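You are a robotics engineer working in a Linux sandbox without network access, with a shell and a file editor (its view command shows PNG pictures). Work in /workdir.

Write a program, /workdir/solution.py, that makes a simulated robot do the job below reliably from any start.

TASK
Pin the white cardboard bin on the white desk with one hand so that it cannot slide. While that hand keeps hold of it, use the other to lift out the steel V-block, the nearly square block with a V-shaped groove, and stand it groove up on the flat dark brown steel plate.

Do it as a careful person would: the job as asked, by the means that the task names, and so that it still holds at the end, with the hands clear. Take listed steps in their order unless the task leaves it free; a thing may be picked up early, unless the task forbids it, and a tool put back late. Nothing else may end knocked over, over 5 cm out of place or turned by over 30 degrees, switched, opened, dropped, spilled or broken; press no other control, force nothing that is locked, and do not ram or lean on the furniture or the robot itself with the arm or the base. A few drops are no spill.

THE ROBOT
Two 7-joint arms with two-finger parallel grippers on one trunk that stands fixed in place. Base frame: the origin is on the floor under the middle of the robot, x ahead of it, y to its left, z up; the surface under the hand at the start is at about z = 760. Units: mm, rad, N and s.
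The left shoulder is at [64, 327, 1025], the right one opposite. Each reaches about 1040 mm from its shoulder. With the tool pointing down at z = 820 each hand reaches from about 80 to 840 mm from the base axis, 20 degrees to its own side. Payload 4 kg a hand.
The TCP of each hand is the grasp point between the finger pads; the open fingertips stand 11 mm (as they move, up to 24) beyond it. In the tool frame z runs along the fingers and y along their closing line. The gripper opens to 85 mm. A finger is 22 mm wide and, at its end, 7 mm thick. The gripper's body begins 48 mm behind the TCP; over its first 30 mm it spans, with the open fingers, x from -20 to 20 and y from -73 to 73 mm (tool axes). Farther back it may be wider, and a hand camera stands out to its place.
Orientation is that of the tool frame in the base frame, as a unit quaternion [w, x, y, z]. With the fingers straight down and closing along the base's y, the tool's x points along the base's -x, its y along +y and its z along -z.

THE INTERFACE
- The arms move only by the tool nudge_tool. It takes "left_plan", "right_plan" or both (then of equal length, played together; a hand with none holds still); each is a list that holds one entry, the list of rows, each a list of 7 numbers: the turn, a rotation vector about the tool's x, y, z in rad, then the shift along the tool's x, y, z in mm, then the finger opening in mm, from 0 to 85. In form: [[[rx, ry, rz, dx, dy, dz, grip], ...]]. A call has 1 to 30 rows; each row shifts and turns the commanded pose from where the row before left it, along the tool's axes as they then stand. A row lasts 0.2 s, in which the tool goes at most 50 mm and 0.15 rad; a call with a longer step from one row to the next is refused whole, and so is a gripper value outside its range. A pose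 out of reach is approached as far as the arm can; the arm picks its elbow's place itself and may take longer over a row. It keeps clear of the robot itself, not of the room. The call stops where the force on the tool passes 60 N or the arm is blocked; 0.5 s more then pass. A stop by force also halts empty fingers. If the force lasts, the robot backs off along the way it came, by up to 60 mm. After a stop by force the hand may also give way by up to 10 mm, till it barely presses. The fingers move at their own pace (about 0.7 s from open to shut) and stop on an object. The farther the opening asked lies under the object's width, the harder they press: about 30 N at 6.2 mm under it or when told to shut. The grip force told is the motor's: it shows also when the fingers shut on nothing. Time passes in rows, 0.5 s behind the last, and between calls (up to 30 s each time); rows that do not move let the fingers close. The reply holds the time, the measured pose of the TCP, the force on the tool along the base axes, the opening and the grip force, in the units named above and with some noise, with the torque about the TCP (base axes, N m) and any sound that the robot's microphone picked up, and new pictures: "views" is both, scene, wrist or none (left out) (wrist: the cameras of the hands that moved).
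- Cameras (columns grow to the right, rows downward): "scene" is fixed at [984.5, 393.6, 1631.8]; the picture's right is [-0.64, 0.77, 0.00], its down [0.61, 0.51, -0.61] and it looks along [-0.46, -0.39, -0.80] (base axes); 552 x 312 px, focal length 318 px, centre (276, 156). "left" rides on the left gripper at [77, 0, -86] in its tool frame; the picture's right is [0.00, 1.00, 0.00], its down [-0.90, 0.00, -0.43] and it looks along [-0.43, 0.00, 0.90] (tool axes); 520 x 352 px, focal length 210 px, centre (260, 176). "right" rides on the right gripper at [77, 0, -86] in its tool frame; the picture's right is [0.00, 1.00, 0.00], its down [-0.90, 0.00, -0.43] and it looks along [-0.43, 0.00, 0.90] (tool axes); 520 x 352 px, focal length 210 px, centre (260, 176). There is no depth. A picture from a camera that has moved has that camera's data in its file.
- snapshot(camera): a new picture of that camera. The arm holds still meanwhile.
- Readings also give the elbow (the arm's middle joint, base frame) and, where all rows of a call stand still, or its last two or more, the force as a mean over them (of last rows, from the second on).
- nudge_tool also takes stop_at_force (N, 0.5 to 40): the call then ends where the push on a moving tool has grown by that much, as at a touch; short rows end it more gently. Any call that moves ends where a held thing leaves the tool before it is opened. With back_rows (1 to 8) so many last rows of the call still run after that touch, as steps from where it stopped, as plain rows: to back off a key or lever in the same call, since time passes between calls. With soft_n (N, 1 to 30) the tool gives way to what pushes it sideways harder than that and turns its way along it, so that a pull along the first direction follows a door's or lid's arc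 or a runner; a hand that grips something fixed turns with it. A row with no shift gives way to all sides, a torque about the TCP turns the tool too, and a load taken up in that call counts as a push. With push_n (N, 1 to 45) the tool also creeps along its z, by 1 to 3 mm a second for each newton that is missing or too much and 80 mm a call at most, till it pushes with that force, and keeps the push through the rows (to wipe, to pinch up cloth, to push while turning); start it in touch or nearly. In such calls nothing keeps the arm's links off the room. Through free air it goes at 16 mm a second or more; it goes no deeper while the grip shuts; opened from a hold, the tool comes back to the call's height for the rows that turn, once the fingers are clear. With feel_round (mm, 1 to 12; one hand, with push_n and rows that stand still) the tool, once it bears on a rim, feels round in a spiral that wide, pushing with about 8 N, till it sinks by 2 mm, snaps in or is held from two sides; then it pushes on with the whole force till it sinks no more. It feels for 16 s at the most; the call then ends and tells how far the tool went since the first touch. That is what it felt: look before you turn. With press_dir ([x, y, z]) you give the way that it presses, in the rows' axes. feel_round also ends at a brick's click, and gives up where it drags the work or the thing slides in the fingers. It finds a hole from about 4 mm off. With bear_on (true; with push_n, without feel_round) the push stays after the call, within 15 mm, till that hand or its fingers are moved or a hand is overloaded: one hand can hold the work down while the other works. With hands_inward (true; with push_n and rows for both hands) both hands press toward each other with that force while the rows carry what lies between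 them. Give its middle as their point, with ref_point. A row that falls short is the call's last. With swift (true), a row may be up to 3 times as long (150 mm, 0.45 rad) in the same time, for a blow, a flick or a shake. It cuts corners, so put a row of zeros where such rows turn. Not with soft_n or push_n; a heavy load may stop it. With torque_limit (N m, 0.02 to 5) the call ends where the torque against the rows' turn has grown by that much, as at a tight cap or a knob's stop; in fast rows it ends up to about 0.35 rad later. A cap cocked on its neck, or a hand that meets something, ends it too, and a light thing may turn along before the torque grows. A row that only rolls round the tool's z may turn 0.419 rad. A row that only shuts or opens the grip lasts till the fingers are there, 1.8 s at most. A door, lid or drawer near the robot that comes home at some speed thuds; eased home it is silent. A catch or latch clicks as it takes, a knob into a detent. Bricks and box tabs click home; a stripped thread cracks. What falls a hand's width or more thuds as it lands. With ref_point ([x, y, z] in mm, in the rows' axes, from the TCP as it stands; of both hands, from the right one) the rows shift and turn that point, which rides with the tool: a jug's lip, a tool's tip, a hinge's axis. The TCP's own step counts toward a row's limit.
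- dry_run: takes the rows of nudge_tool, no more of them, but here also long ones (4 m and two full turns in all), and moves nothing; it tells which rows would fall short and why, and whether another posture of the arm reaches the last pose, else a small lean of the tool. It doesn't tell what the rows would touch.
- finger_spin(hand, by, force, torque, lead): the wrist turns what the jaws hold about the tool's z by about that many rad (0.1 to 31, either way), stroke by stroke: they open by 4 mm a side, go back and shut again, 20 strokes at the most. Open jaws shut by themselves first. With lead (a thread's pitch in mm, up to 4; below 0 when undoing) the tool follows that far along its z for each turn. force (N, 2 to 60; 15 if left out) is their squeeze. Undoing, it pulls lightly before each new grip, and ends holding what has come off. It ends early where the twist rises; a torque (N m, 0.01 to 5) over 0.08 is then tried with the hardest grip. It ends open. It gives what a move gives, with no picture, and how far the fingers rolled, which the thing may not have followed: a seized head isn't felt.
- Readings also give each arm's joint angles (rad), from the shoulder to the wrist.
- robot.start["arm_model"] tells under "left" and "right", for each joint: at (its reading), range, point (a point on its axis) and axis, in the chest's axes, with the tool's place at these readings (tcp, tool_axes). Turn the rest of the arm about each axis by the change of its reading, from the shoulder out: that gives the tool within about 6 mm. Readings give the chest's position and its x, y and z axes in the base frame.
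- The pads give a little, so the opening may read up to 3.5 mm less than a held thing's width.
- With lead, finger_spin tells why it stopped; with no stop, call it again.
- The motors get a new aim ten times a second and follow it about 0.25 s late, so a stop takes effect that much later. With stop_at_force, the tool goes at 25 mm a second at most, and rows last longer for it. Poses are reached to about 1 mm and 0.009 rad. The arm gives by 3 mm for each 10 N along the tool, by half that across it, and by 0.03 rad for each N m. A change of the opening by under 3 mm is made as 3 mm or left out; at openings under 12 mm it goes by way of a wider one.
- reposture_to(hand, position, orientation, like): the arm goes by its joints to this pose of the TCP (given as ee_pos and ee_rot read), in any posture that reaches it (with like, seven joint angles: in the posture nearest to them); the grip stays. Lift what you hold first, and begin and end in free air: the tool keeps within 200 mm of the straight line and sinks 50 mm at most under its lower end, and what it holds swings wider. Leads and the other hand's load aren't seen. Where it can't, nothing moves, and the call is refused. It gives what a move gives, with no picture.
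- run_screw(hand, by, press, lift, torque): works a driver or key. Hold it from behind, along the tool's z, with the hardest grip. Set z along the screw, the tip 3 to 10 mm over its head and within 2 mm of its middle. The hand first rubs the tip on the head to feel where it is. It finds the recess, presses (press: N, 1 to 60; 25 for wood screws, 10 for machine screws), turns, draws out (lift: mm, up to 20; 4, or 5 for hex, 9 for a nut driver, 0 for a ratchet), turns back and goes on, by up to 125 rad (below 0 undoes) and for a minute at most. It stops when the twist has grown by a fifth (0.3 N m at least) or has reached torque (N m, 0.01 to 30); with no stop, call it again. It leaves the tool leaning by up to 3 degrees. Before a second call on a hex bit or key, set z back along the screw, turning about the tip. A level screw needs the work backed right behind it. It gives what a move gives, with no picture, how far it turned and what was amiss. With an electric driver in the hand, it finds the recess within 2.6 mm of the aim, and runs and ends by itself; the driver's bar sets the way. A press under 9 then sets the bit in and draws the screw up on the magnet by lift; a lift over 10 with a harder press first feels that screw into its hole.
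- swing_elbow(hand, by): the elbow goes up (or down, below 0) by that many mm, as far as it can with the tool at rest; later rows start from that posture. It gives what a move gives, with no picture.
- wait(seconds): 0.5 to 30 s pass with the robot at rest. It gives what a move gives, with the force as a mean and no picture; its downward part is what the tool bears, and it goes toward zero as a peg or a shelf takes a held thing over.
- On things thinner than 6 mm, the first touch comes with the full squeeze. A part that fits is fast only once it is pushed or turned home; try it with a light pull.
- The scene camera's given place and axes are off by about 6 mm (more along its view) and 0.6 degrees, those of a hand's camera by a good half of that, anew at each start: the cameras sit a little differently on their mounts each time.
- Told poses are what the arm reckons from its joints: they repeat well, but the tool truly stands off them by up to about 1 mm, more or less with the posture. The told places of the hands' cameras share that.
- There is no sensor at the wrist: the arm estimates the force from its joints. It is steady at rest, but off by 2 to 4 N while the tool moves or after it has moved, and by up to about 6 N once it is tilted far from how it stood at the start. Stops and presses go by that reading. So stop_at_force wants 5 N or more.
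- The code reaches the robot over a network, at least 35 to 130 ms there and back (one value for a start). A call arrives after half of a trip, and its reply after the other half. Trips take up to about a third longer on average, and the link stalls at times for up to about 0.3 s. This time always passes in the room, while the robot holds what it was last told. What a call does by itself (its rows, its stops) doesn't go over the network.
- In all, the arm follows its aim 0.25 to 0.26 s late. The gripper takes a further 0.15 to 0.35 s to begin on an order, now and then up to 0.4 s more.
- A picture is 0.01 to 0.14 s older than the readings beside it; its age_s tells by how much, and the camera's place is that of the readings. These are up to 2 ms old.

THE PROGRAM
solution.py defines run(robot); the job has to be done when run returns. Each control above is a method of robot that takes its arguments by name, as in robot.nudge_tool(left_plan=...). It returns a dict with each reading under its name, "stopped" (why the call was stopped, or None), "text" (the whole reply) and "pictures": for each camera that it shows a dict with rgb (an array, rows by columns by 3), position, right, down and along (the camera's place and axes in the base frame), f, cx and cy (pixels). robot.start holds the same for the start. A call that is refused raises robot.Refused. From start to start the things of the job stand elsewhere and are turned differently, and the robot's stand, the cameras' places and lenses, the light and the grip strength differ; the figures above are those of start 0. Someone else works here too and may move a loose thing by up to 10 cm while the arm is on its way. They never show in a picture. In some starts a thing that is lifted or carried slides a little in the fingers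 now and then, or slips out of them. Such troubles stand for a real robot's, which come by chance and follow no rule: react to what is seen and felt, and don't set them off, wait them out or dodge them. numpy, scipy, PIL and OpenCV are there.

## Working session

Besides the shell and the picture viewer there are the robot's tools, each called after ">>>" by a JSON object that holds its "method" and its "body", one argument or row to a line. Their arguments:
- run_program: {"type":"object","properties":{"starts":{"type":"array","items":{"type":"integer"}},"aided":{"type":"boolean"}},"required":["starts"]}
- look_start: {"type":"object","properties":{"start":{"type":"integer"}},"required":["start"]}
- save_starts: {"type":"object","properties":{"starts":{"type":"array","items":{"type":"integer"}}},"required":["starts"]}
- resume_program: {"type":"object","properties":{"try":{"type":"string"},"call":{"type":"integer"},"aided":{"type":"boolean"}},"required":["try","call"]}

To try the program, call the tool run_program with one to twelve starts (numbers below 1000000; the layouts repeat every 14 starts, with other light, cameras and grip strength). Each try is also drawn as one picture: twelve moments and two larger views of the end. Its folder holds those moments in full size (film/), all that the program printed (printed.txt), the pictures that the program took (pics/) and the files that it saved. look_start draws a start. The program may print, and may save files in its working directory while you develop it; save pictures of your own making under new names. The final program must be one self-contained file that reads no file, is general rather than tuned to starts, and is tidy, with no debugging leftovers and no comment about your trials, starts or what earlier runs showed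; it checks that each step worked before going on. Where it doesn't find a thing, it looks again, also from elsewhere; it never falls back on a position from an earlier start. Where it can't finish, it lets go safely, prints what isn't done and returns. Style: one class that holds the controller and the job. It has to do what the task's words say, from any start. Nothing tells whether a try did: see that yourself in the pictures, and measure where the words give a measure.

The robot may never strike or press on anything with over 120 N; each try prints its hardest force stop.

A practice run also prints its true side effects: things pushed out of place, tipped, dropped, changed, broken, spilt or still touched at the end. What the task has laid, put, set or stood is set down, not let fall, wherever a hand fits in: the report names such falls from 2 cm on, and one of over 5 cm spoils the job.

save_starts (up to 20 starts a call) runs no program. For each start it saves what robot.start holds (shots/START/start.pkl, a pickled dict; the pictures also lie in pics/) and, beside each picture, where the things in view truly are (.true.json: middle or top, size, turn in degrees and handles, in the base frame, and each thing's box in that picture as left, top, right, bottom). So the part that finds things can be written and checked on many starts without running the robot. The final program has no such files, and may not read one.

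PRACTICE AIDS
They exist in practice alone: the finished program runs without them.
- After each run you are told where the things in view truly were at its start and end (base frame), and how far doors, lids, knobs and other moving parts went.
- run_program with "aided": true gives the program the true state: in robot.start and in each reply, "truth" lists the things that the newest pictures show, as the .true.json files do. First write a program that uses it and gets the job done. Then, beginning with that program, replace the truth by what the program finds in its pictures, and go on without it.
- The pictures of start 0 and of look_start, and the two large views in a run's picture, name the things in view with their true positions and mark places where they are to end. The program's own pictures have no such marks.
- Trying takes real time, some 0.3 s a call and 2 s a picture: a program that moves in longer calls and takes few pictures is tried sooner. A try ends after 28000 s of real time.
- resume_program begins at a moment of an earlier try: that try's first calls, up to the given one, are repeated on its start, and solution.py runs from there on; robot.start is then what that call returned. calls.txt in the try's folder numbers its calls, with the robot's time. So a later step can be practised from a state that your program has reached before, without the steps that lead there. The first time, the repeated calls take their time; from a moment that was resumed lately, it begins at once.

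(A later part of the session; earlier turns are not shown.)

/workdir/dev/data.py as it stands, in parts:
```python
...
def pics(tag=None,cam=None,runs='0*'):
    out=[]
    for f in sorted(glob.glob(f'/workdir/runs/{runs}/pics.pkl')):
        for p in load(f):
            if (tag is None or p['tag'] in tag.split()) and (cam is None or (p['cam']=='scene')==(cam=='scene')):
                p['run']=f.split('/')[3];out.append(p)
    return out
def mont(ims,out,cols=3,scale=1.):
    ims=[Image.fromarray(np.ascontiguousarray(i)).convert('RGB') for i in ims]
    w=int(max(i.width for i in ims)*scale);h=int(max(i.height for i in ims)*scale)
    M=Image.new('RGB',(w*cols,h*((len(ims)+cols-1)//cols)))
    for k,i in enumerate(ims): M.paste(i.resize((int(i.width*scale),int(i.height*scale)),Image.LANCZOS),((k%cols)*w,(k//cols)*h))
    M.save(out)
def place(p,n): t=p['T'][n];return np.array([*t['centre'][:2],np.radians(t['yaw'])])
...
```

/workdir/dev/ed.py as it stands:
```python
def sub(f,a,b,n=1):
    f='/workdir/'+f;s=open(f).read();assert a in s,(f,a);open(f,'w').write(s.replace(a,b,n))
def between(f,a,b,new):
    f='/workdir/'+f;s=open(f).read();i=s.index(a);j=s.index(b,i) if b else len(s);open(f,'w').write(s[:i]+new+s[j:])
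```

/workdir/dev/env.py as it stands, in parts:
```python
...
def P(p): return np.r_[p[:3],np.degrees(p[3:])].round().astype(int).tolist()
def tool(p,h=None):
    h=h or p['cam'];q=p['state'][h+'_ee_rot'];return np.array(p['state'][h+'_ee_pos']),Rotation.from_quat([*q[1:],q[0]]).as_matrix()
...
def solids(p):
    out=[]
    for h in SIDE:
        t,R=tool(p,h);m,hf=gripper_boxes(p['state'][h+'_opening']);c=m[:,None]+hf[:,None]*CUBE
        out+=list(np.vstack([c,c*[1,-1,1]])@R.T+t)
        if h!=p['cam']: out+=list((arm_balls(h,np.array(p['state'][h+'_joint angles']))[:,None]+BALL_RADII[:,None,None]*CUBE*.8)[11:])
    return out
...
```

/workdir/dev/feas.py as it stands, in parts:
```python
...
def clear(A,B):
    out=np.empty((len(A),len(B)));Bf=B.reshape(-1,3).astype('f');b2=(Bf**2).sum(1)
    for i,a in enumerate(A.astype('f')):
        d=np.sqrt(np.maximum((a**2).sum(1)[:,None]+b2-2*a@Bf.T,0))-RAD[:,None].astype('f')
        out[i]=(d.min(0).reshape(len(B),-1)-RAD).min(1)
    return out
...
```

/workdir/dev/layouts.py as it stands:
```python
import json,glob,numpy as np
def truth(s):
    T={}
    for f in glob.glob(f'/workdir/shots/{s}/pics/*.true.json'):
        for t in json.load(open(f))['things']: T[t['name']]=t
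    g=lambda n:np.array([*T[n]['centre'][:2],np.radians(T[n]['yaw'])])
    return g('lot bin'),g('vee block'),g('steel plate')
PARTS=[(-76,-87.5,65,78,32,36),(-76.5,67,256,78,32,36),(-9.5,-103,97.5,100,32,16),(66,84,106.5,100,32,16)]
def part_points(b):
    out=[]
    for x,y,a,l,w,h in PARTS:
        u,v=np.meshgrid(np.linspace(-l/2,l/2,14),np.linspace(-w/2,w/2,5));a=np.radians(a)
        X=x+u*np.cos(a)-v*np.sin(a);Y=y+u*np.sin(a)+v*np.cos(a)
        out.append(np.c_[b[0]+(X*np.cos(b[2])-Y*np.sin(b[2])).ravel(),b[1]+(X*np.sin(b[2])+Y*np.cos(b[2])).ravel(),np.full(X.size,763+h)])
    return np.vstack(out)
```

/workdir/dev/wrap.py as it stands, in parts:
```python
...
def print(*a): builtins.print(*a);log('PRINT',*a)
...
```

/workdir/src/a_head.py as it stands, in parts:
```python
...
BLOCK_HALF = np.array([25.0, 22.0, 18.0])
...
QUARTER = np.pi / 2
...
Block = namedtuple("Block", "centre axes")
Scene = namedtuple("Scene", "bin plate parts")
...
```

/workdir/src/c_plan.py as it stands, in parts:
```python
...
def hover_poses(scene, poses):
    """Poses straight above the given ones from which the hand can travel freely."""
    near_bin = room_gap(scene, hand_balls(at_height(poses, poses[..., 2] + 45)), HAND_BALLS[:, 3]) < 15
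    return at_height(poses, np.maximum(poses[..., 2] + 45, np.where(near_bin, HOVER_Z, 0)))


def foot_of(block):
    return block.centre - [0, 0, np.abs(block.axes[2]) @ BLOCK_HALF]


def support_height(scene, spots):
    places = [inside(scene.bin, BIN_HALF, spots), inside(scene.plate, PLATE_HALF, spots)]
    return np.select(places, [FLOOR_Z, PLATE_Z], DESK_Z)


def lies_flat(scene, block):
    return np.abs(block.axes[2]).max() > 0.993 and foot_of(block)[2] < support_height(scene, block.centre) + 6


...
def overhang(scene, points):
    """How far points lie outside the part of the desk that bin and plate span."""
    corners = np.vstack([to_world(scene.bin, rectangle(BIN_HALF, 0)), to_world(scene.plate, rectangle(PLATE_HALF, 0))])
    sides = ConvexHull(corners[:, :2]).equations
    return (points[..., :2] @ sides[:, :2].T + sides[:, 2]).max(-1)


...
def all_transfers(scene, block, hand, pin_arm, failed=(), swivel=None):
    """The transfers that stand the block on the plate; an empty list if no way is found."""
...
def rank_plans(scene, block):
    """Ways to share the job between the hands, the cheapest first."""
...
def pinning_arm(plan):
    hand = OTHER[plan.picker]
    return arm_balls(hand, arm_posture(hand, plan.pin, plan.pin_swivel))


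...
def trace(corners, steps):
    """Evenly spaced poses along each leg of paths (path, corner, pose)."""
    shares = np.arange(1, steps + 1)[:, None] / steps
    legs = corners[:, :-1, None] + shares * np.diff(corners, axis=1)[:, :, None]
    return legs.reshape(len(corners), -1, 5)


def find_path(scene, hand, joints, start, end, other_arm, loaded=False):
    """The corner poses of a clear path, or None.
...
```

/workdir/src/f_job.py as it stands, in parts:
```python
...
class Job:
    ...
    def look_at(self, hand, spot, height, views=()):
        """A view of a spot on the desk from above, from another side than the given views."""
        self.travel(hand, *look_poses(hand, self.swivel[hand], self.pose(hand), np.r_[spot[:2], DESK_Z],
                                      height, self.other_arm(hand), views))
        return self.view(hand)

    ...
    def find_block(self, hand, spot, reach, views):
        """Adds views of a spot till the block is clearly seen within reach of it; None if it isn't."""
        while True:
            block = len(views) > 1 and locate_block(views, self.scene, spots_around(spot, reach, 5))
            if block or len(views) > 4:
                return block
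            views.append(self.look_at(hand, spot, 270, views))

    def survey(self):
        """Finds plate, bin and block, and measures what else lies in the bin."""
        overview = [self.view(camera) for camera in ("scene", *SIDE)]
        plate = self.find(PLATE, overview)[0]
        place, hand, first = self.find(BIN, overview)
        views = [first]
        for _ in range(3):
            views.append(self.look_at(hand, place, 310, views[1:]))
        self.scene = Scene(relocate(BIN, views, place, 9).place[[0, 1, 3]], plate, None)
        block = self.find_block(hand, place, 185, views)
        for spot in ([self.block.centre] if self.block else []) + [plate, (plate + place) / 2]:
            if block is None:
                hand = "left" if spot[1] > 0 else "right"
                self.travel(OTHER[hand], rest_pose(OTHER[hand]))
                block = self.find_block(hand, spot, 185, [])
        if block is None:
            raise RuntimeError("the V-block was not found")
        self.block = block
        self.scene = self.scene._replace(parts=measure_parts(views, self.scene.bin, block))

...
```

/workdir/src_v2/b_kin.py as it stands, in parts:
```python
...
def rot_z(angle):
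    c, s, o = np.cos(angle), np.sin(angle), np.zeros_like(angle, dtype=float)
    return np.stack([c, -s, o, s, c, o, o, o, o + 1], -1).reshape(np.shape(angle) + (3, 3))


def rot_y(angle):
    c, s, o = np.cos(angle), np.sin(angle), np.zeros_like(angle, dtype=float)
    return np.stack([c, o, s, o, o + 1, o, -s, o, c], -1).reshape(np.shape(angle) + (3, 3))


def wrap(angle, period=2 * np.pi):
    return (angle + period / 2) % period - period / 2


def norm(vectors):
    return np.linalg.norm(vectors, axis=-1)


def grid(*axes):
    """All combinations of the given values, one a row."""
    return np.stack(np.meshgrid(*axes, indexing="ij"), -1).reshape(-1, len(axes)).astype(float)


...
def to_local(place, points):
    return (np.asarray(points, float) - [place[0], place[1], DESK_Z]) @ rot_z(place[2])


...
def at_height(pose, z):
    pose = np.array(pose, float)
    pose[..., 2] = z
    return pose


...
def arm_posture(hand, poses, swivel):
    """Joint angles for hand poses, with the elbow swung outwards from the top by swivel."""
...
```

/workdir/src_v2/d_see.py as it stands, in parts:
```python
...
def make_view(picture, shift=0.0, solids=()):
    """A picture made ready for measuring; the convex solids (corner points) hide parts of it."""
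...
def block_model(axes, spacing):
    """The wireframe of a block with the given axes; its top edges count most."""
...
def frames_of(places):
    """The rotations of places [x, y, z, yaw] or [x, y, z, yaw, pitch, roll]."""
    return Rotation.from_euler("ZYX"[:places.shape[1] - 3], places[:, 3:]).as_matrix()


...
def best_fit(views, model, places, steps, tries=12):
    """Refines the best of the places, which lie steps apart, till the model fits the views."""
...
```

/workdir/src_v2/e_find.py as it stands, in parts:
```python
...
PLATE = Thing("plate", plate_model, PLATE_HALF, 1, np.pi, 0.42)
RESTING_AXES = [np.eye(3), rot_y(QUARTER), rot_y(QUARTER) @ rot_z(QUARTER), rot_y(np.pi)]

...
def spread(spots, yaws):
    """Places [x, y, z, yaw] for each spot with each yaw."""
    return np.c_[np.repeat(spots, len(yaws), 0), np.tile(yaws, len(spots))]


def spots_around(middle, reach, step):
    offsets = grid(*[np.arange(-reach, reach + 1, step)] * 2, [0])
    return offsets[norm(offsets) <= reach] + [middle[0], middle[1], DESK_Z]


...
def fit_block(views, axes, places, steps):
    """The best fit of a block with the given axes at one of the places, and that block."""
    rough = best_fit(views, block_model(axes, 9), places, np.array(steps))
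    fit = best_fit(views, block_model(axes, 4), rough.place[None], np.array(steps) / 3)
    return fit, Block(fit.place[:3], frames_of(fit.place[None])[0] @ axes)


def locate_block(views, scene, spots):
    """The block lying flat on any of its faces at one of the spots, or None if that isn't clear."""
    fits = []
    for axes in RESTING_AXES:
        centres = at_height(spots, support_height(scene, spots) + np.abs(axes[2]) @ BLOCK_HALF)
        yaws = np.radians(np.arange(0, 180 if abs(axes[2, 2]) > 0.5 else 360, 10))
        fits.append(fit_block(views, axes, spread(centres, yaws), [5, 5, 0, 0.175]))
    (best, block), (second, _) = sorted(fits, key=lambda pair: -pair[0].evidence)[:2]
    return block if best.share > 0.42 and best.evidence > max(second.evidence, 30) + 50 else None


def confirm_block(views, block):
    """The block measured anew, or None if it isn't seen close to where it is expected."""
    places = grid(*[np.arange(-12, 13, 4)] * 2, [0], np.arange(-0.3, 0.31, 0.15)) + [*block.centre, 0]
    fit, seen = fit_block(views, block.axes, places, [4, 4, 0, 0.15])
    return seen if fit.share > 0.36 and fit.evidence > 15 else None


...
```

```bash
cd /workdir; cat > dev/tall.py <<'E'
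exec(open('/workdir/dev/env.py').read())
from layouts import truth,part_points
for s in map(int,sys.argv[1:]):
    b,v,pl=truth(s);sc=Scene(b,pl,to_local(b,part_points(b)));bl0=Block(np.array([v[0],v[1],781.]),rot_z(v[2]))
    for p in rank_plans(sc,bl0)[::2]:
        ob=pinning_arm(p);T=all_transfers(sc,bl0,p.picker,ob);msg=''
        if T:
            tr=T[-1];a,e=hover_poses(sc,tr.grasp),hover_poses(sc,tr.release);r=find_path(sc,p.picker,arm_posture(p.picker,a,tr.swivel),a,e,ob,True);X=trace(r[None],30)[0]
            msg='z %.0f over %.0f len %.0f'%(X[:,2].max(),overhang(sc,X).max(),norm(np.diff(X[:,:3],axis=0)).sum())
        print(s,'%.1f'%p.cost,p.picker,P(p.pin),p.pin_swivel,*['%s%.0f'%(t.kind,t.cost) for t in T],T and P(T[0].grasp),msg,flush=True)
E
(python dev/tall.py 3 > /tmp/a.txt &  python dev/tall.py 8 > /tmp/b.txt; wait); cat /tmp/a.txt /tmp/b.txt; grep -h "choose_plan\|all_transfers" runs/017_start101/log.txt | head -3
```

```text
3 15.3 left [838, 65, 852, 38, 40] 0.2 slide13 lift12 lift6 [713, 272, 794, 62, 5] z 910 over 25 len 688
3 16.6 left [860, 82, 852, 38, 40] 0.2 slide14 lift12 lift7 [713, 272, 794, 62, 5] z 936 over -2 len 743
3 18.3 left [838, 65, 852, 38, 40] 1.45 slide14 lift12 lift7 [713, 272, 794, 62, 5] z 910 over -8 len 722
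3 79.9 right [820, 417, 842, -52, 40] 0.2 [] 
3 79.9 right [820, 417, 842, -52, 40] 0.2 [] 
3 79.9 right [843, 388, 852, -52, 40] 1.45 [] 
8 10.1 left [652, 147, 842, 80, 30] 0.2 lift8 [830, 169, 790, -76, 50] z 991 over 93 len 960
8 10.1 left [652, 147, 842, 80, 30] 1.45 lift8 [830, 169, 790, -76, 50] z 1008 over 211 len 989
8 10.1 right [690, 362, 852, 80, 0] 0.2 slide10 lift7 [826, 162, 795, 14, 45] z 910 over -59 len 348
8 10.1 right [696, 397, 852, 80, 0] 0.2 slide10 lift7 [826, 162, 795, 14, 45] z 910 over -59 len 348
8 10.4 left [652, 147, 842, 80, 20] 1.45 lift9 [830, 169, 790, -76, 50] z 984 over 122 len 875
8 10.4 left [652, 147, 842, 80, 30] 1.45 lift8 [830, 169, 790, -76, 50] z 1008 over 211 len 989
8 10.4 left [652, 147, 842, 80, 30] 0.2 lift8 [830, 169, 790, -76, 50] z 991 over 93 len 960
8 10.8 left [652, 147, 842, 80, 40] 1.45 lift9 [830, 168, 791, 104, -45] z 909 over 284 len 1421
8 75.6 right [696, 397, 852, 80, 0] 0.2 slide10 lift7 [826, 162, 795, 14, 45] z 910 over -59 len 348
   43 choose_plan 14.2 left [839, 63, 852, 38, 40] 0.2
   95 all_transfers slide12 slide10 lift8 (1.45, [711, 271, 795, 50, 10], [771, 241, 795, 45, 10], 71)
  127 all_transfers lift9 (1.45, [765, 246, 788, -44, 60], [717, -299, 791, -45, 60], 59)
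```

```bash
cd /workdir; python - <<'E'
exec(open('/workdir/dev/env.py').read())
ims=[]
for r in ('017_start101','017_start106'):
    ps=pics('survey','hand',r);ims+=[ps[0]['rgb'],ps[4]['rgb']]
mont(ims,'v/l38.png',2,1.2)
E
```

```text
(no output)
```

View /workdir/v/l38.png

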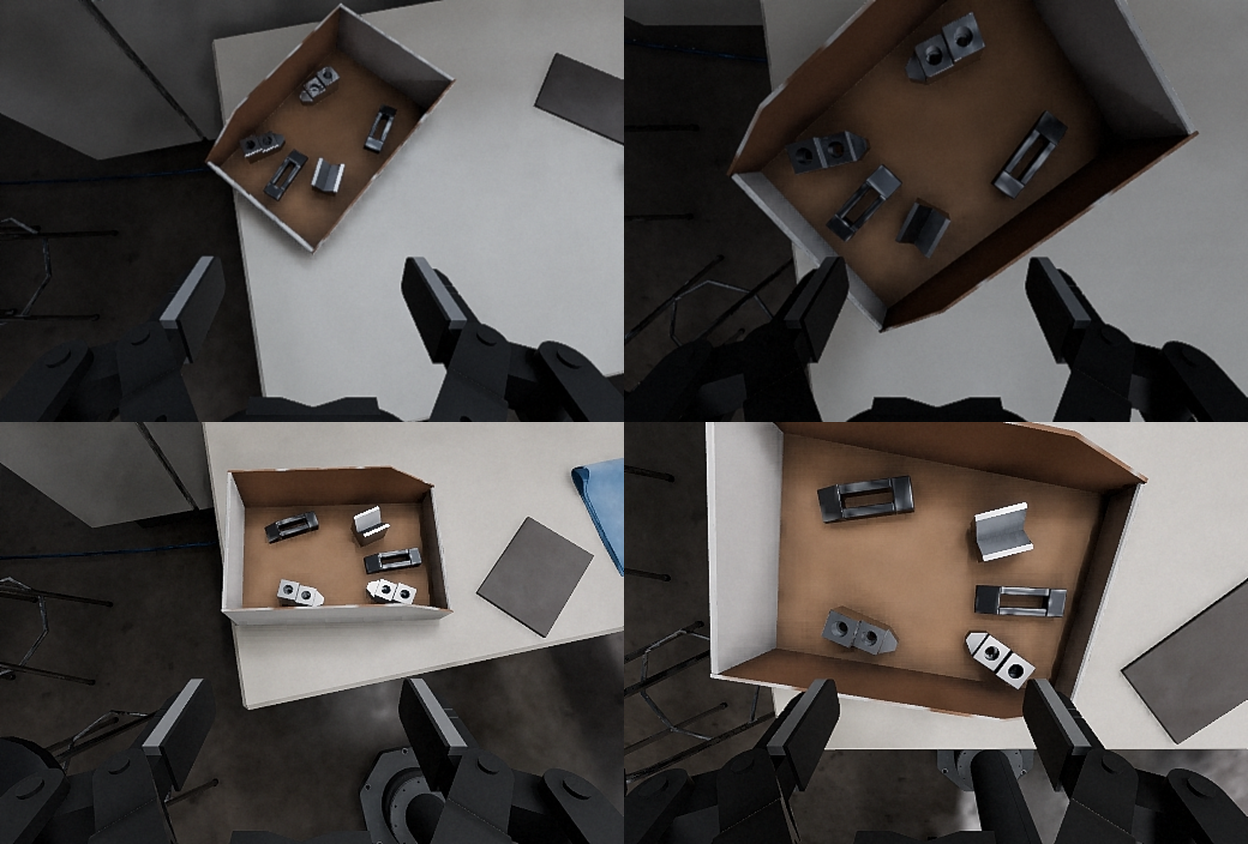

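```bash
cd /workdir; cp -r src src_v3; cat > dev/tlean.py <<'E'
exec(open('/workdir/dev/env.py').read())
def W(p): return make_view(p,-tool(p)[1]@p['err'],solids(p))
def groups(runs):
    out=[];last=None
    for p in pics(None,None,runs):
        key=(p['run'],p['tag'])
        if p['tag']=='follow_block':
            if key!=last or p['state']['time_s']-out[-1][-1]['state']['time_s']>16: out.append([])
            out[-1].append(p)
        last=key
    return out
def lean(views,block):
    foot=foot_of(block)
    places=grid(*[[-6,0,6]]*2,[0,6],[-.2,0,.2],*[np.linspace(-.6,.6,7)]*2)
    places[:,:3]+=foot
    places[:,2]+=np.abs((frames_of(places)@block.axes)[:,2])@BLOCK_HALF
    rough=best_fit(views,block_model(block.axes,9),places,np.array([5,5,5,.175,.175,.175]),6)
    b=Block(rough.place[:3],frames_of(rough.place[None])[0]@block.axes)
    fit=best_fit(views,block_model(block.axes,4),rough.place[None],np.array([5,5,5,.175,.175,.175])/3)
    return fit,Block(fit.place[:3],frames_of(fit.place[None])[0]@block.axes)
if __name__=='__main__':
  for g in groups(sys.argv[1]):
    t=g[-1]['T']['vee block'];sc=Scene(*g[0]['scene'])
    if t['centre'][2]<700: continue
    for n in sorted({2,min(len(g),3)}):
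        vs=[W(p) for p in g[:n]];spots=spots_around(g[0]['block'][0],130,5);t0=time.time();msg=[];L=[]
        for axes in RESTING_AXES:
            centres=at_height(spots,support_height(sc,spots)+np.abs(axes[2])@BLOCK_HALF)
            f,b=fit_block(vs,axes,spread(centres,np.radians(np.arange(0,180 if abs(axes[2,2])>.5 else 360,10))),[5,5,0,.175]);t1=time.time()
            f2,b2=lean(vs,b);L.append((f2.evidence,b2,b,f));msg.append('%.0f/%.2f>%.0f/%.2f'%(*f[1:],*f2[1:]))
        e,b2,b,f=max(L,key=lambda x:x[0]);fl=fit_block(vs,rot_z(np.pi)@b.axes,np.r_[b.centre,0][None],[3,3,0,.1])[0]
        print(g[0]['run'][-3:],n,'T',t['tilt'],*msg,'| err',b2.centre-t['centre'],'tilt %.0f'%np.degrees(np.arccos(b2.axes[2,2])),'flip %.0f'%(f.evidence-fl.evidence),'%.0fs'%(time.time()-t0),flush=True)
E
(python dev/tlean.py '017_start10[045]' > /tmp/a.txt &  python dev/tlean.py '017_start10[1239]' > /tmp/b.txt; wait); cat /tmp/a.txt /tmp/b.txt
```

```text
100 2 T 0 223/0.64>224/0.64 -5/0.29>49/0.37 34/0.39>59/0.41 58/0.44>55/0.43 | err [-0.2  1.1  0.4] tilt 0 flip 0 10s
100 2 T 0 217/0.60>222/0.61 2/0.47>10/0.62 -6/0.29>53/0.41 80/0.47>98/0.51 | err [0.4 1.4 0.5] tilt 1 flip -1 10s
100 2 T 90 -33/0.25>20/0.33 23/0.36>42/0.41 166/0.72>168/0.73 0/0.30>72/0.47 | err [0.8 0.9 0.4] tilt 90 flip 7 7s
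100 2 T 90 -3/0.00>-0/0.00 -0/0.00>0/0.00 97/0.53>107/0.55 -3/0.00>0/0.00 | err [ 2.  -1.4 -1.2] tilt 89 flip 19 6s
100 2 T 90 -20/0.00>-0/-0.00 -1/-0.00>0/0.00 111/0.54>135/0.62 -13/-0.00>-0/-0.00 | err [ 2.1 -2.6 -0.7] tilt 93 flip -2 5s
100 2 T 90 -18/0.14>5/0.41 -0/-0.01>2/0.36 125/0.61>145/0.66 2/0.31>82/0.49 | err [ 1.5 -0.1 -1.2] tilt 89 flip 12 5s
100 2 T 90 -31/0.00>-0/-0.00 -5/0.29>29/0.37 120/0.61>128/0.63 -22/0.25>44/0.41 | err [ 2.3 -1.5  0.3] tilt 91 flip 1 7s
100 2 T 90 -12/0.18>20/0.39 -0/-0.00>14/0.54 162/0.66>170/0.68 -2/0.30>88/0.48 | err [ 2.1 -0.7 -1.1] tilt 90 flip 20 7s
100 2 T 90 -13/0.00>3/0.34 -13/0.27>7/0.32 112/0.59>126/0.63 -12/0.00>3/0.36 | err [ 1.8 -2.  -0.3] tilt 88 flip 2 9s
100 2 T 90 -31/0.21>50/0.43 -6/0.28>28/0.45 112/0.54>119/0.55 3/0.31>56/0.43 | err [ 0.2 -0.3 -0.9] tilt 90 flip 19 11s
100 2 T 78 -30/0.25>27/0.34 -4/0.29>14/0.34 71/0.46>151/0.68 35/0.38>95/0.53 | err [ 0.4 -0.4 -2.6] tilt 96 flip 19 15s
100 3 T 78 -108/0.19>-31/0.27 -34/0.24>-11/0.28 77/0.42>154/0.53 -40/0.24>50/0.37 | err [ 0.8 -0.5 -2.5] tilt 96 flip 14 24s
100 2 T 0 108/0.46>150/0.52 -14/0.26>4/0.31 -9/0.28>62/0.43 47/0.42>61/0.45 | err [ 2.1 -1.2 -1.1] tilt 0 flip -0 5s
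104 2 T 0 192/0.56>241/0.63 12/0.40>29/0.52 33/0.37>64/0.44 60/0.42>83/0.47 | err [-0.8 -0.9  1.9] tilt 1 flip -0 5s
104 2 T 0 158/0.52>192/0.57 5/0.46>10/1.05 40/0.40>50/0.42 52/0.41>63/0.45 | err [-0.3  0.   1.4] tilt 1 flip -0 5s
104 2 T 8 74/0.40>195/0.57 7/0.34>24/0.47 14/0.39>26/0.45 37/0.38>71/0.45 | err [-0.7 -0.4  0.5] tilt 9 flip -1 13s
104 3 T 8 108/0.40>314/0.57 -19/0.20>12/0.36 -24/0.27>19/0.33 17/0.32>95/0.42 | err [-0.4  0.  -0.1] tilt 8 flip -0 17s
105 2 T 0 178/0.55>199/0.58 10/0.36>13/0.37 24/0.44>35/0.47 58/0.43>90/0.49 | err [ 0.4 -0.1  1.7] tilt 2 flip -1 10s
105 2 T 0 165/0.54>173/0.55 -6/0.29>15/0.34 0/0.30>60/0.45 70/0.46>88/0.51 | err [1.  0.1 0.6] tilt 1 flip -0 6s
105 2 T 0 190/0.54>190/0.55 7/0.49>10/0.53 7/0.31>51/0.41 32/0.36>51/0.40 | err [1.3 0.1 0. ] tilt 1 flip 0 9s
105 2 T 0 208/0.57>210/0.57 11/0.32>20/0.34 2/0.30>66/0.41 48/0.39>66/0.43 | err [ 0.1 -0.7 -0.4] tilt 1 flip -0 6s
105 2 T 9 88/0.45>190/0.60 0/0.30>6/0.32 35/0.40>46/0.42 17/0.35>69/0.47 | err [-0.1  0.2 -0.5] tilt 9 flip 0 9s
105 2 T 8 44/0.36>202/0.56 -0/-0.00>0/0.00 20/0.34>36/0.37 21/0.34>81/0.47 | err [0.5 0.7 0.7] tilt 9 flip -1 7s
105 3 T 8 30/0.33>243/0.52 -53/-0.00>-31/-0.00 -8/0.29>2/0.30 -31/0.26>70/0.40 | err [0.7 0.5 0.4] tilt 9 flip -0 16s
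101 2 T 0 160/0.52>170/0.55 -39/0.22>62/0.40 43/0.39>101/0.51 64/0.43>88/0.51 | err [ 0.4 -0.8  0.4] tilt 3 flip -1 9s
101 2 T 0 186/0.58>187/0.58 -0/0.00>0/0.00 18/0.34>51/0.42 81/0.49>87/0.51 | err [-0.5  0.2  0. ] tilt 0 flip -0 6s
101 2 T 0 206/0.60>212/0.61 -3/0.02>0/0.00 39/0.39>49/0.43 78/0.49>84/0.50 | err [-1.4 -0.  -1.1] tilt 1 flip 0 5s
101 2 T 0 206/0.61>214/0.62 -0/0.00>0/0.30 39/0.39>51/0.42 67/0.46>75/0.47 | err [-1.   0.4 -0.7] tilt 1 flip -0 5s
101 2 T 0 76/0.53>82/0.54 -9/0.26>12/0.36 9/0.34>40/0.45 5/0.32>11/0.36 | err [ 0.3 -0.7 -4.2] tilt 1 flip -0 7s
101 3 T 0 155/0.51>171/0.53 -80/0.15>-34/0.23 29/0.36>33/0.37 57/0.41>70/0.44 | err [-0.9  0.4 -1.3] tilt 0 flip -0 10s
101 2 T 0 136/0.50>140/0.51 -13/0.27>18/0.32 26/0.36>50/0.43 7/0.32>41/0.40 | err [-1.7 -0.3 -0.6] tilt 1 flip -0 6s
102 2 T 0 133/0.48>137/0.49 -38/0.22>62/0.43 41/0.39>72/0.47 25/0.35>63/0.45 | err [ 0.1  0.4 -0.7] tilt 0 flip -0 7s
102 2 T 90 -23/0.26>23/0.35 87/0.51>104/0.55 27/0.36>67/0.44 0/0.30>28/0.37 | err [ 1.  -0.7  1.6] tilt 90 flip 99 7s
102 2 T 90 -73/0.19>-51/0.23 160/0.69>175/0.73 17/0.34>87/0.52 -18/0.26>41/0.40 | err [ 1.5  0.3 -0.3] tilt 91 flip 111 10s
102 2 T 90 -62/0.21>-38/0.23 116/0.55>121/0.56 -22/0.25>13/0.33 -30/0.23>18/0.34 | err [ 0.5  0.4 -0.5] tilt 90 flip 128 5s
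102 2 T 90 -45/0.19>3/0.31 114/0.53>129/0.57 -18/0.24>24/0.39 -9/0.27>21/0.38 | err [ 1.3 -0.   0.7] tilt 92 flip 106 14s
102 2 T 90 -35/0.22>0/0.30 178/0.68>180/0.69 1/0.30>5/0.32 -23/0.21>4/0.31 | err [ 0.9 -0.7 -0.1] tilt 91 flip 149 17s
102 2 T 0 189/0.57>193/0.59 -13/0.27>-1/0.30 17/0.33>63/0.43 56/0.43>61/0.45 | err [ 1.2  0.1 -0.3] tilt 2 flip -1 6s
102 2 T 0 185/0.58>190/0.58 -6/0.28>33/0.37 69/0.47>126/0.56 130/0.61>140/0.63 | err [-0.7 -0.2 -0.9] tilt 0 flip 0 5s
102 2 T 0 163/0.53>198/0.59 2/0.32>48/0.53 39/0.39>73/0.47 84/0.48>114/0.56 | err [-0.6  0.1 -2.1] tilt 0 flip 0 5s
102 2 T 0 181/0.56>183/0.56 -9/0.00>0/0.00 -3/0.29>50/0.39 77/0.47>86/0.49 | err [ 0.3  0.2 -0.6] tilt 1 flip -1 5s
102 2 T 0 183/0.57>197/0.59 -0/-0.00>9/0.44 9/0.34>26/0.43 52/0.42>64/0.44 | err [-0.6  0.1 -0.8] tilt 1 flip -1 8s
103 2 T 180 2/0.30>17/0.32 -3/0.24>12/0.82 4/0.32>21/0.37 126/0.56>141/0.61 | err [ 0.8 -0.6  1.4] tilt 177 flip 0 8s
103 2 T 180 6/0.31>22/0.33 -25/0.23>1/0.30 -21/0.24>17/0.35 132/0.57>157/0.62 | err [0.6 0.7 1.9] tilt 177 flip -1 12s
103 2 T 180 17/0.32>20/0.33 -37/0.21>-13/0.26 17/0.34>60/0.45 138/0.61>139/0.61 | err [ 0.3  0.4 -0.5] tilt 180 flip -0 12s
103 2 T 180 4/0.33>11/0.38 3/0.33>15/0.44 5/0.33>14/0.38 157/0.67>172/0.69 | err [0.8 0.9 1. ] tilt 178 flip -0 8s
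103 2 T 90 3/0.41>12/0.92 11/0.57>20/1.06 147/0.61>163/0.64 4/0.41>12/0.91 | err [0.  0.5 1.1] tilt 90 flip 31 5s
103 2 T 90 -36/0.25>7/0.31 -34/0.22>25/0.36 129/0.58>137/0.61 -10/0.28>72/0.47 | err [ 0.1 -0.3  0.8] tilt 91 flip 4 7s
103 2 T 0 216/0.61>222/0.62 -0/-0.00>0/0.00 14/0.33>74/0.47 83/0.49>102/0.53 | err [0.5 0.1 0.5] tilt 1 flip -1 6s
109 2 T 0 167/0.53>168/0.53 -27/0.24>-25/0.24 0/0.30>39/0.38 48/0.40>50/0.41 | err [ 0.3  0.3 -0.3] tilt nan flip -0 5s
109 2 T 0 189/0.58>192/0.58 -43/0.20>-20/0.25 30/0.37>69/0.42 41/0.40>44/0.40 | err [-0.2  0.3 -0.7] tilt 0 flip 0 6s
109 2 T 0 151/0.53>170/0.56 -4/0.28>11/0.35 23/0.39>38/0.54 52/0.42>68/0.46 | err [ 0.1  0.3 -1.3] tilt 3 flip -0 7s
109 2 T 0 220/0.62>246/0.67 19/0.35>24/0.36 17/0.34>76/0.46 83/0.49>95/0.53 | err [-0.2  0.3 -1.8] tilt 1 flip 0 10s
109 2 T 0 164/0.54>201/0.60 14/0.34>24/0.33 24/0.36>38/0.40 61/0.44>79/0.49 | err [-0.2  0.6 -2.4] tilt 2 flip -0 7s
109 2 T 0 214/0.60>220/0.61 4/0.33>8/0.35 14/0.36>26/0.45 69/0.45>76/0.47 | err [-0.2 -0.8 -0.5] tilt 2 flip -1 7s/workdir/dev/tlean.py:32: RuntimeWarning: invalid value encountered in arccos
  print(g[0]['run'][-3:],n,'T',t['tilt'],*msg,'| err',b2.centre-t['centre'],'tilt %.0f'%np.degrees(np.arccos(b2.axes[2,2])),'flip %.0f'%(f.evidence-fl.evidence),'%.0fs'%(time.time()-t0),flush=True)
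```

```bash
cd /workdir; grep -n "repost" runs/017_start106/calls.txt | head -8 | cut -c1-400; grep -l "found no way" runs/*/log.txt runs/*/printed.txt; sed -n 18,30p runs/017_start106/calls.txt | cut -c1-200
```

```text
2:2 9.9 s reposture_to
5:5 20.4 s reposture_to
22:22 63.6 s reposture_to
37:37 105.5 s reposture_to
39:39 109.5 s reposture_to
94:94 237.9 s reposture_to
95:95 242.2 s reposture_to
116:116 316.5 s reposture_to
runs/017_start106/log.txt
runs/002_start12/printed.txt
runs/017_start106/printed.txt
18 38.2 s snapshot
19 40.8 s nudge_tool
20 40.9 s snapshot
21 62.8 s nudge_tool
22 63.6 s reposture_to
23 63.7 s snapshot
24 63.8 s snapshot
25 63.9 s snapshot
26 67.5 s nudge_tool
27 67.5 s snapshot
28 71.6 s nudge_tool
29 74.8 s nudge_tool
30 74.8 s snapshot
```

```bash
cd /workdir; cat > /tmp/e1.py <<'E'
exec(open('/workdir/dev/ed.py').read())
# ---- vision: leaning blocks
between('src/e_find.py','def locate_block(','def confirm_block(','''def fit_leaning(views, block):
    """The best fit of a block that leans on something, near one that was fitted lying flat."""
    places = grid(*[[-6, 0, 6]] * 2, [0, 6], [-0.2, 0, 0.2], *[np.linspace(-0.6, 0.6, 7)] * 2)
    places[:, :3] += foot_of(block)
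    places[:, 2] += np.abs((frames_of(places) @ block.axes)[:, 2]) @ BLOCK_HALF
    return fit_block(views, block.axes, places, [5, 5, 5, 0.175, 0.175, 0.175])


def locate_block(views, scene, spots):
    """The block at one of the spots, or None, and by how much it beats any other way for it to lie."""
    flat = []
    for axes in RESTING_AXES:
        centres = at_height(spots, support_height(scene, spots) + np.abs(axes[2]) @ BLOCK_HALF)
        yaws = np.radians(np.arange(0, 180 if abs(axes[2, 2]) > 0.5 else 360, 10))
        flat.append(fit_block(views, axes, spread(centres, yaws), [5, 5, 0, 0.175])[1])
    flat.append(flat[-1]._replace(axes=rot_z(np.pi) @ flat[-1].axes))
    fits = sorted(((*fit_leaning(views, each), each) for each in flat), key=lambda fit: -fit[0].evidence)
    best, block, lying = fits[0]
    if best.share < 0.44 or best.evidence < 100:
        return None, 0.0
    rivals = [fit.evidence for fit, other, _ in fits if other.axes[:, 2] @ block.axes[:, 2] < 0.7]
    if lies_flat(scene, block):
        block = confirm_block(views, lying._replace(centre=at_height(block.centre, lying.centre[2])))
    return block, best.evidence - max(rivals)


''')
sub('src/e_find.py','RESTING_AXES = [np.eye(3), rot_y(QUARTER), rot_y(QUARTER) @ rot_z(QUARTER), rot_y(np.pi)]','RESTING_AXES = [np.eye(3), rot_y(np.pi), rot_y(QUARTER), rot_y(QUARTER) @ rot_z(QUARTER)]')
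between('src/f_job.py','        while True:\n            block = len(views)','    def survey','''        while True:
            if len(views) > 1:
                block, lead = locate_block(views, self.scene, spots_around(spot, reach, 5))
                if lead > 45 or len(views) > 4:
                    return block
            views.append(self.look_at(hand, spot, 270, views))

''')
sub('src/c_plan.py','> 0.993 and','> 0.996 and')
E
python /tmp/e1.py; cat > dev/tloc.py <<'E'
exec(open('/workdir/dev/env.py').read())
def W(p): return make_view(p,-tool(p)[1]@p['err'],solids(p))
_fl=fit_leaning;F=[]
def fit_leaning(v,b):
    r=_fl(v,b);F.append('%.0f/%.2f'%r[0][1:]);return r
def test(g,spot,reach,sc,label):
    t=g[-1]['T']['vee block'];F.clear();t0=time.time();b,lead=locate_block([W(p) for p in g],sc,spots_around(spot,reach,5))
    print(g[0]['run'],label,len(g),'T',t['tilt'],'dist %.0f'%norm(np.subtract(t['centre'][:2],spot[:2])),*F,'lead %.0f'%lead,b and (b.centre-t['centre'],b.axes[2].round(2).tolist(),round(wrap(np.degrees(np.arctan2(b.axes[1,0],b.axes[0,0]))-t['yaw'],360))),'%.0fs'%(time.time()-t0),flush=True)
if __name__=='__main__':
  for runs in sys.argv[1:]:
    for f in sorted(glob.glob(f'/workdir/runs/{runs}/pics.pkl')):
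        ps=pics(None,None,f.split('/')[3]);scs=[p['scene'] for p in ps if p['scene'][2] is not None]
        if not scs: continue
        sc=Scene(*scs[0]);idx=[i for i,p in enumerate(ps) if p['cam']=='scene' and p['tag']=='survey']
        for i in idx[:2]: test(ps[i+4:i+8],sc.bin,185,sc,'survey')
E
(python dev/tloc.py '017_*' > /tmp/a.txt &  python dev/tloc.py '01[45]_*' > /tmp/b.txt; wait); cat /tmp/a.txt /tmp/b.txt
```

```text
017_start100 survey 4 T 0 dist 82 316/0.50 120/0.42 42/0.34 66/0.36 29/0.33 lead 196 (array([0.8, 1.3, 0. ]), [0.0, 0.0, 1.0], -180) 28s
017_start100 survey 4 T 90 dist 240 10/0.31 26/0.33 7/0.36 43/0.35 -5/0.29 lead 0 None 25s
017_start101 survey 4 T 0 dist 82 346/0.56 118/0.44 -10/0.17 117/0.43 95/0.41 lead 228 (array([-1.3, -0.7,  0. ]), [0.0, 0.0, 1.0], 0) 24s
017_start102 survey 4 T 0 dist 83 373/0.54 121/0.42 31/0.54 122/0.43 58/0.36 lead 251 (array([-1.1,  0.3,  0. ]), [0.0, 0.0, 1.0], 1) 24s
017_start103 survey 4 T 0 dist 85 320/0.54 135/0.45 -23/0.27 103/0.41 95/0.40 lead 185 (array([0.6, 0.6, 0. ]), [0.0, 0.0, 1.0], 180) 31s
017_start104 survey 4 T 0 dist 80 381/0.55 108/0.41 -21/0.28 71/0.37 82/0.38 lead 273 (array([-0.1,  3.3,  0. ]), [0.0, 0.0, 1.0], -1) 42s
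017_start104 survey 4 T 8 dist 186 99/0.37 -12/0.29 -30/0.27 41/0.35 61/0.36 lead 0 None 21s
017_start105 survey 4 T 0 dist 84 393/0.54 104/0.39 89/0.41 165/0.43 129/0.41 lead 228 (array([1.2, 0.8, 0. ]), [0.0, 0.0, 1.0], -180) 28s
017_start105 survey 4 T 8 dist 380 -109/0.22 -29/0.27 32/0.68 31/0.34 30/0.33 lead 0 None 39s
017_start106 survey 4 T 0 dist 83 358/0.54 146/0.46 58/0.37 81/0.37 110/0.40 lead 212 (array([ 0.4, -1.2,  0. ]), [0.0, 0.0, 1.0], -180) 36s
017_start106 survey 4 T 0 dist 83 369/0.55 153/0.47 56/0.36 88/0.40 115/0.40 lead 216 (array([ 0.9, -1.4,  0. ]), [0.0, 0.0, 1.0], 180) 25s
017_start107 survey 4 T 0 dist 82 416/0.57 135/0.43 36/0.32 45/0.35 95/0.39 lead 282 (array([ 1.1, -0.2,  0. ]), [0.0, 0.0, 1.0], -1) 33s
017_start108 survey 4 T 0 dist 83 316/0.51 131/0.43 0/0.00 41/0.34 47/0.34 lead 185 (array([-0.1, -1. ,  0. ]), [0.0, 0.0, 1.0], 180) 39s
017_start109 survey 4 T 0 dist 82 440/0.62 124/0.44 55/0.35 110/0.42 112/0.42 lead 316 (array([0.7, 1.6, 0. ]), [0.0, 0.0, 1.0], 0) 29s
014_start12 survey 4 T 0 dist 82 403/0.59 192/0.51 138/0.39 144/0.46 210/0.51 lead 193 (array([-0.8, -0.5,  0. ]), [0.0, 0.0, 1.0], 180) 28s
014_start13 survey 4 T 0 dist 82 456/0.60 131/0.44 -43/0.26 83/0.38 75/0.38 lead 325 (array([2.5, 0.8, 0. ]), [0.0, 0.0, 1.0], 180) 23s
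014_start2 survey 4 T 0 dist 84 275/0.47 99/0.40 2/0.37 67/0.37 27/0.32 lead 176 (array([-1.1,  0.1,  0. ]), [0.0, 0.0, 1.0], -1) 25s
014_start3 survey 4 T 0 dist 84 414/0.59 138/0.45 14/0.58 114/0.42 108/0.40 lead 275 (array([0.2, 0.4, 0. ]), [0.0, 0.0, 1.0], -1) 24s
015_start1 survey 4 T 0 dist 81 515/0.63 202/0.49 0/0.00 109/0.41 108/0.40 lead 313 (array([ 0.4, -1.8,  0. ]), [0.0, 0.0, 1.0], -179) 29s
015_start1 survey 4 T 0 dist 335 0/0.00 22/0.50 15/0.47 0/0.00 0/0.00 lead 0 None 44s
015_start10 survey 4 T 0 dist 84 306/0.51 162/0.47 49/0.36 104/0.42 80/0.39 lead 144 (array([ 0. , -0.1,  0. ]), [0.0, 0.0, 1.0], -180) 22s
015_start10 survey 4 T 90 dist 173 -77/0.24 -20/0.28 240/0.48 32/0.33 91/0.38 lead 150 (array([ 0.1, -0.7,  0. ]), [-1.0, 0.0, 0.0], 137) 30s
015_start15 survey 4 T 0 dist 83 373/0.54 119/0.41 16/0.50 21/0.54 26/0.55 lead 254 (array([-0.4, -0.6,  0. ]), [0.0, 0.0, 1.0], -179) 36s
015_start26 survey 4 T 0 dist 82 480/0.64 178/0.49 -9/0.29 179/0.45 117/0.44 lead 301 (array([-1.1, -0.7,  0. ]), [0.0, 0.0, 1.0], -180) 39s
015_start29 survey 4 T 0 dist 85 412/0.57 137/0.44 0/0.00 0/0.00 0/0.00 lead 275 (array([-0.2,  1.7,  0. ]), [0.0, 0.0, 1.0], 180) 31s
015_start32 survey 4 T 0 dist 85 408/0.57 147/0.45 25/0.59 23/0.54 19/0.55 lead 261 (array([-0.2, -1. ,  0. ]), [0.0, 0.0, 1.0], 0) 37s
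015_start40 survey 4 T 0 dist 83 317/0.52 96/0.40 0/0.00 121/0.42 98/0.41 lead 196 (array([-0.3, -0.7,  0. ]), [0.0, 0.0, 1.0], -180) 40s
015_start5 survey 4 T 0 dist 83 336/0.53 113/0.42 19/0.72 30/0.33 47/0.34 lead 223 (array([-0.4, -1.1,  0. ]), [0.0, 0.0, 1.0], -180) 25s
015_start6 survey 4 T 0 dist 84 395/0.56 88/0.39 -23/0.24 104/0.40 98/0.40 lead 291 (array([-1.4, -0.5,  0. ]), [0.0, 0.0, 1.0], -1) 20s
015_start7 survey 4 T 0 dist 84 360/0.52 107/0.40 79/0.40 135/0.41 90/0.38 lead 225 (array([1.2, 0.2, 0. ]), [0.0, 0.0, 1.0], 180) 23s
015_start8 survey 4 T 0 dist 84 243/0.46 88/0.39 0/0.00 27/0.33 61/0.35 lead 154 (array([-0.6,  0.6,  0. ]), [0.0, 0.0, 1.0], 180) 26s
015_start9 survey 4 T 0 dist 82 389/0.55 88/0.39 -30/0.27 51/0.36 80/0.38 lead 301 (array([1.9, 0.3, 0. ]), [0.0, 0.0, 1.0], 0) 25s
015_start9 survey 4 T 90 dist 50 -19/0.29 79/0.39 -26/0.27 224/0.54 194/0.52 lead 30 (array([ 1. , -1.4,  0. ]), [-0.0, 1.0, 0.0], 0) 24s
```

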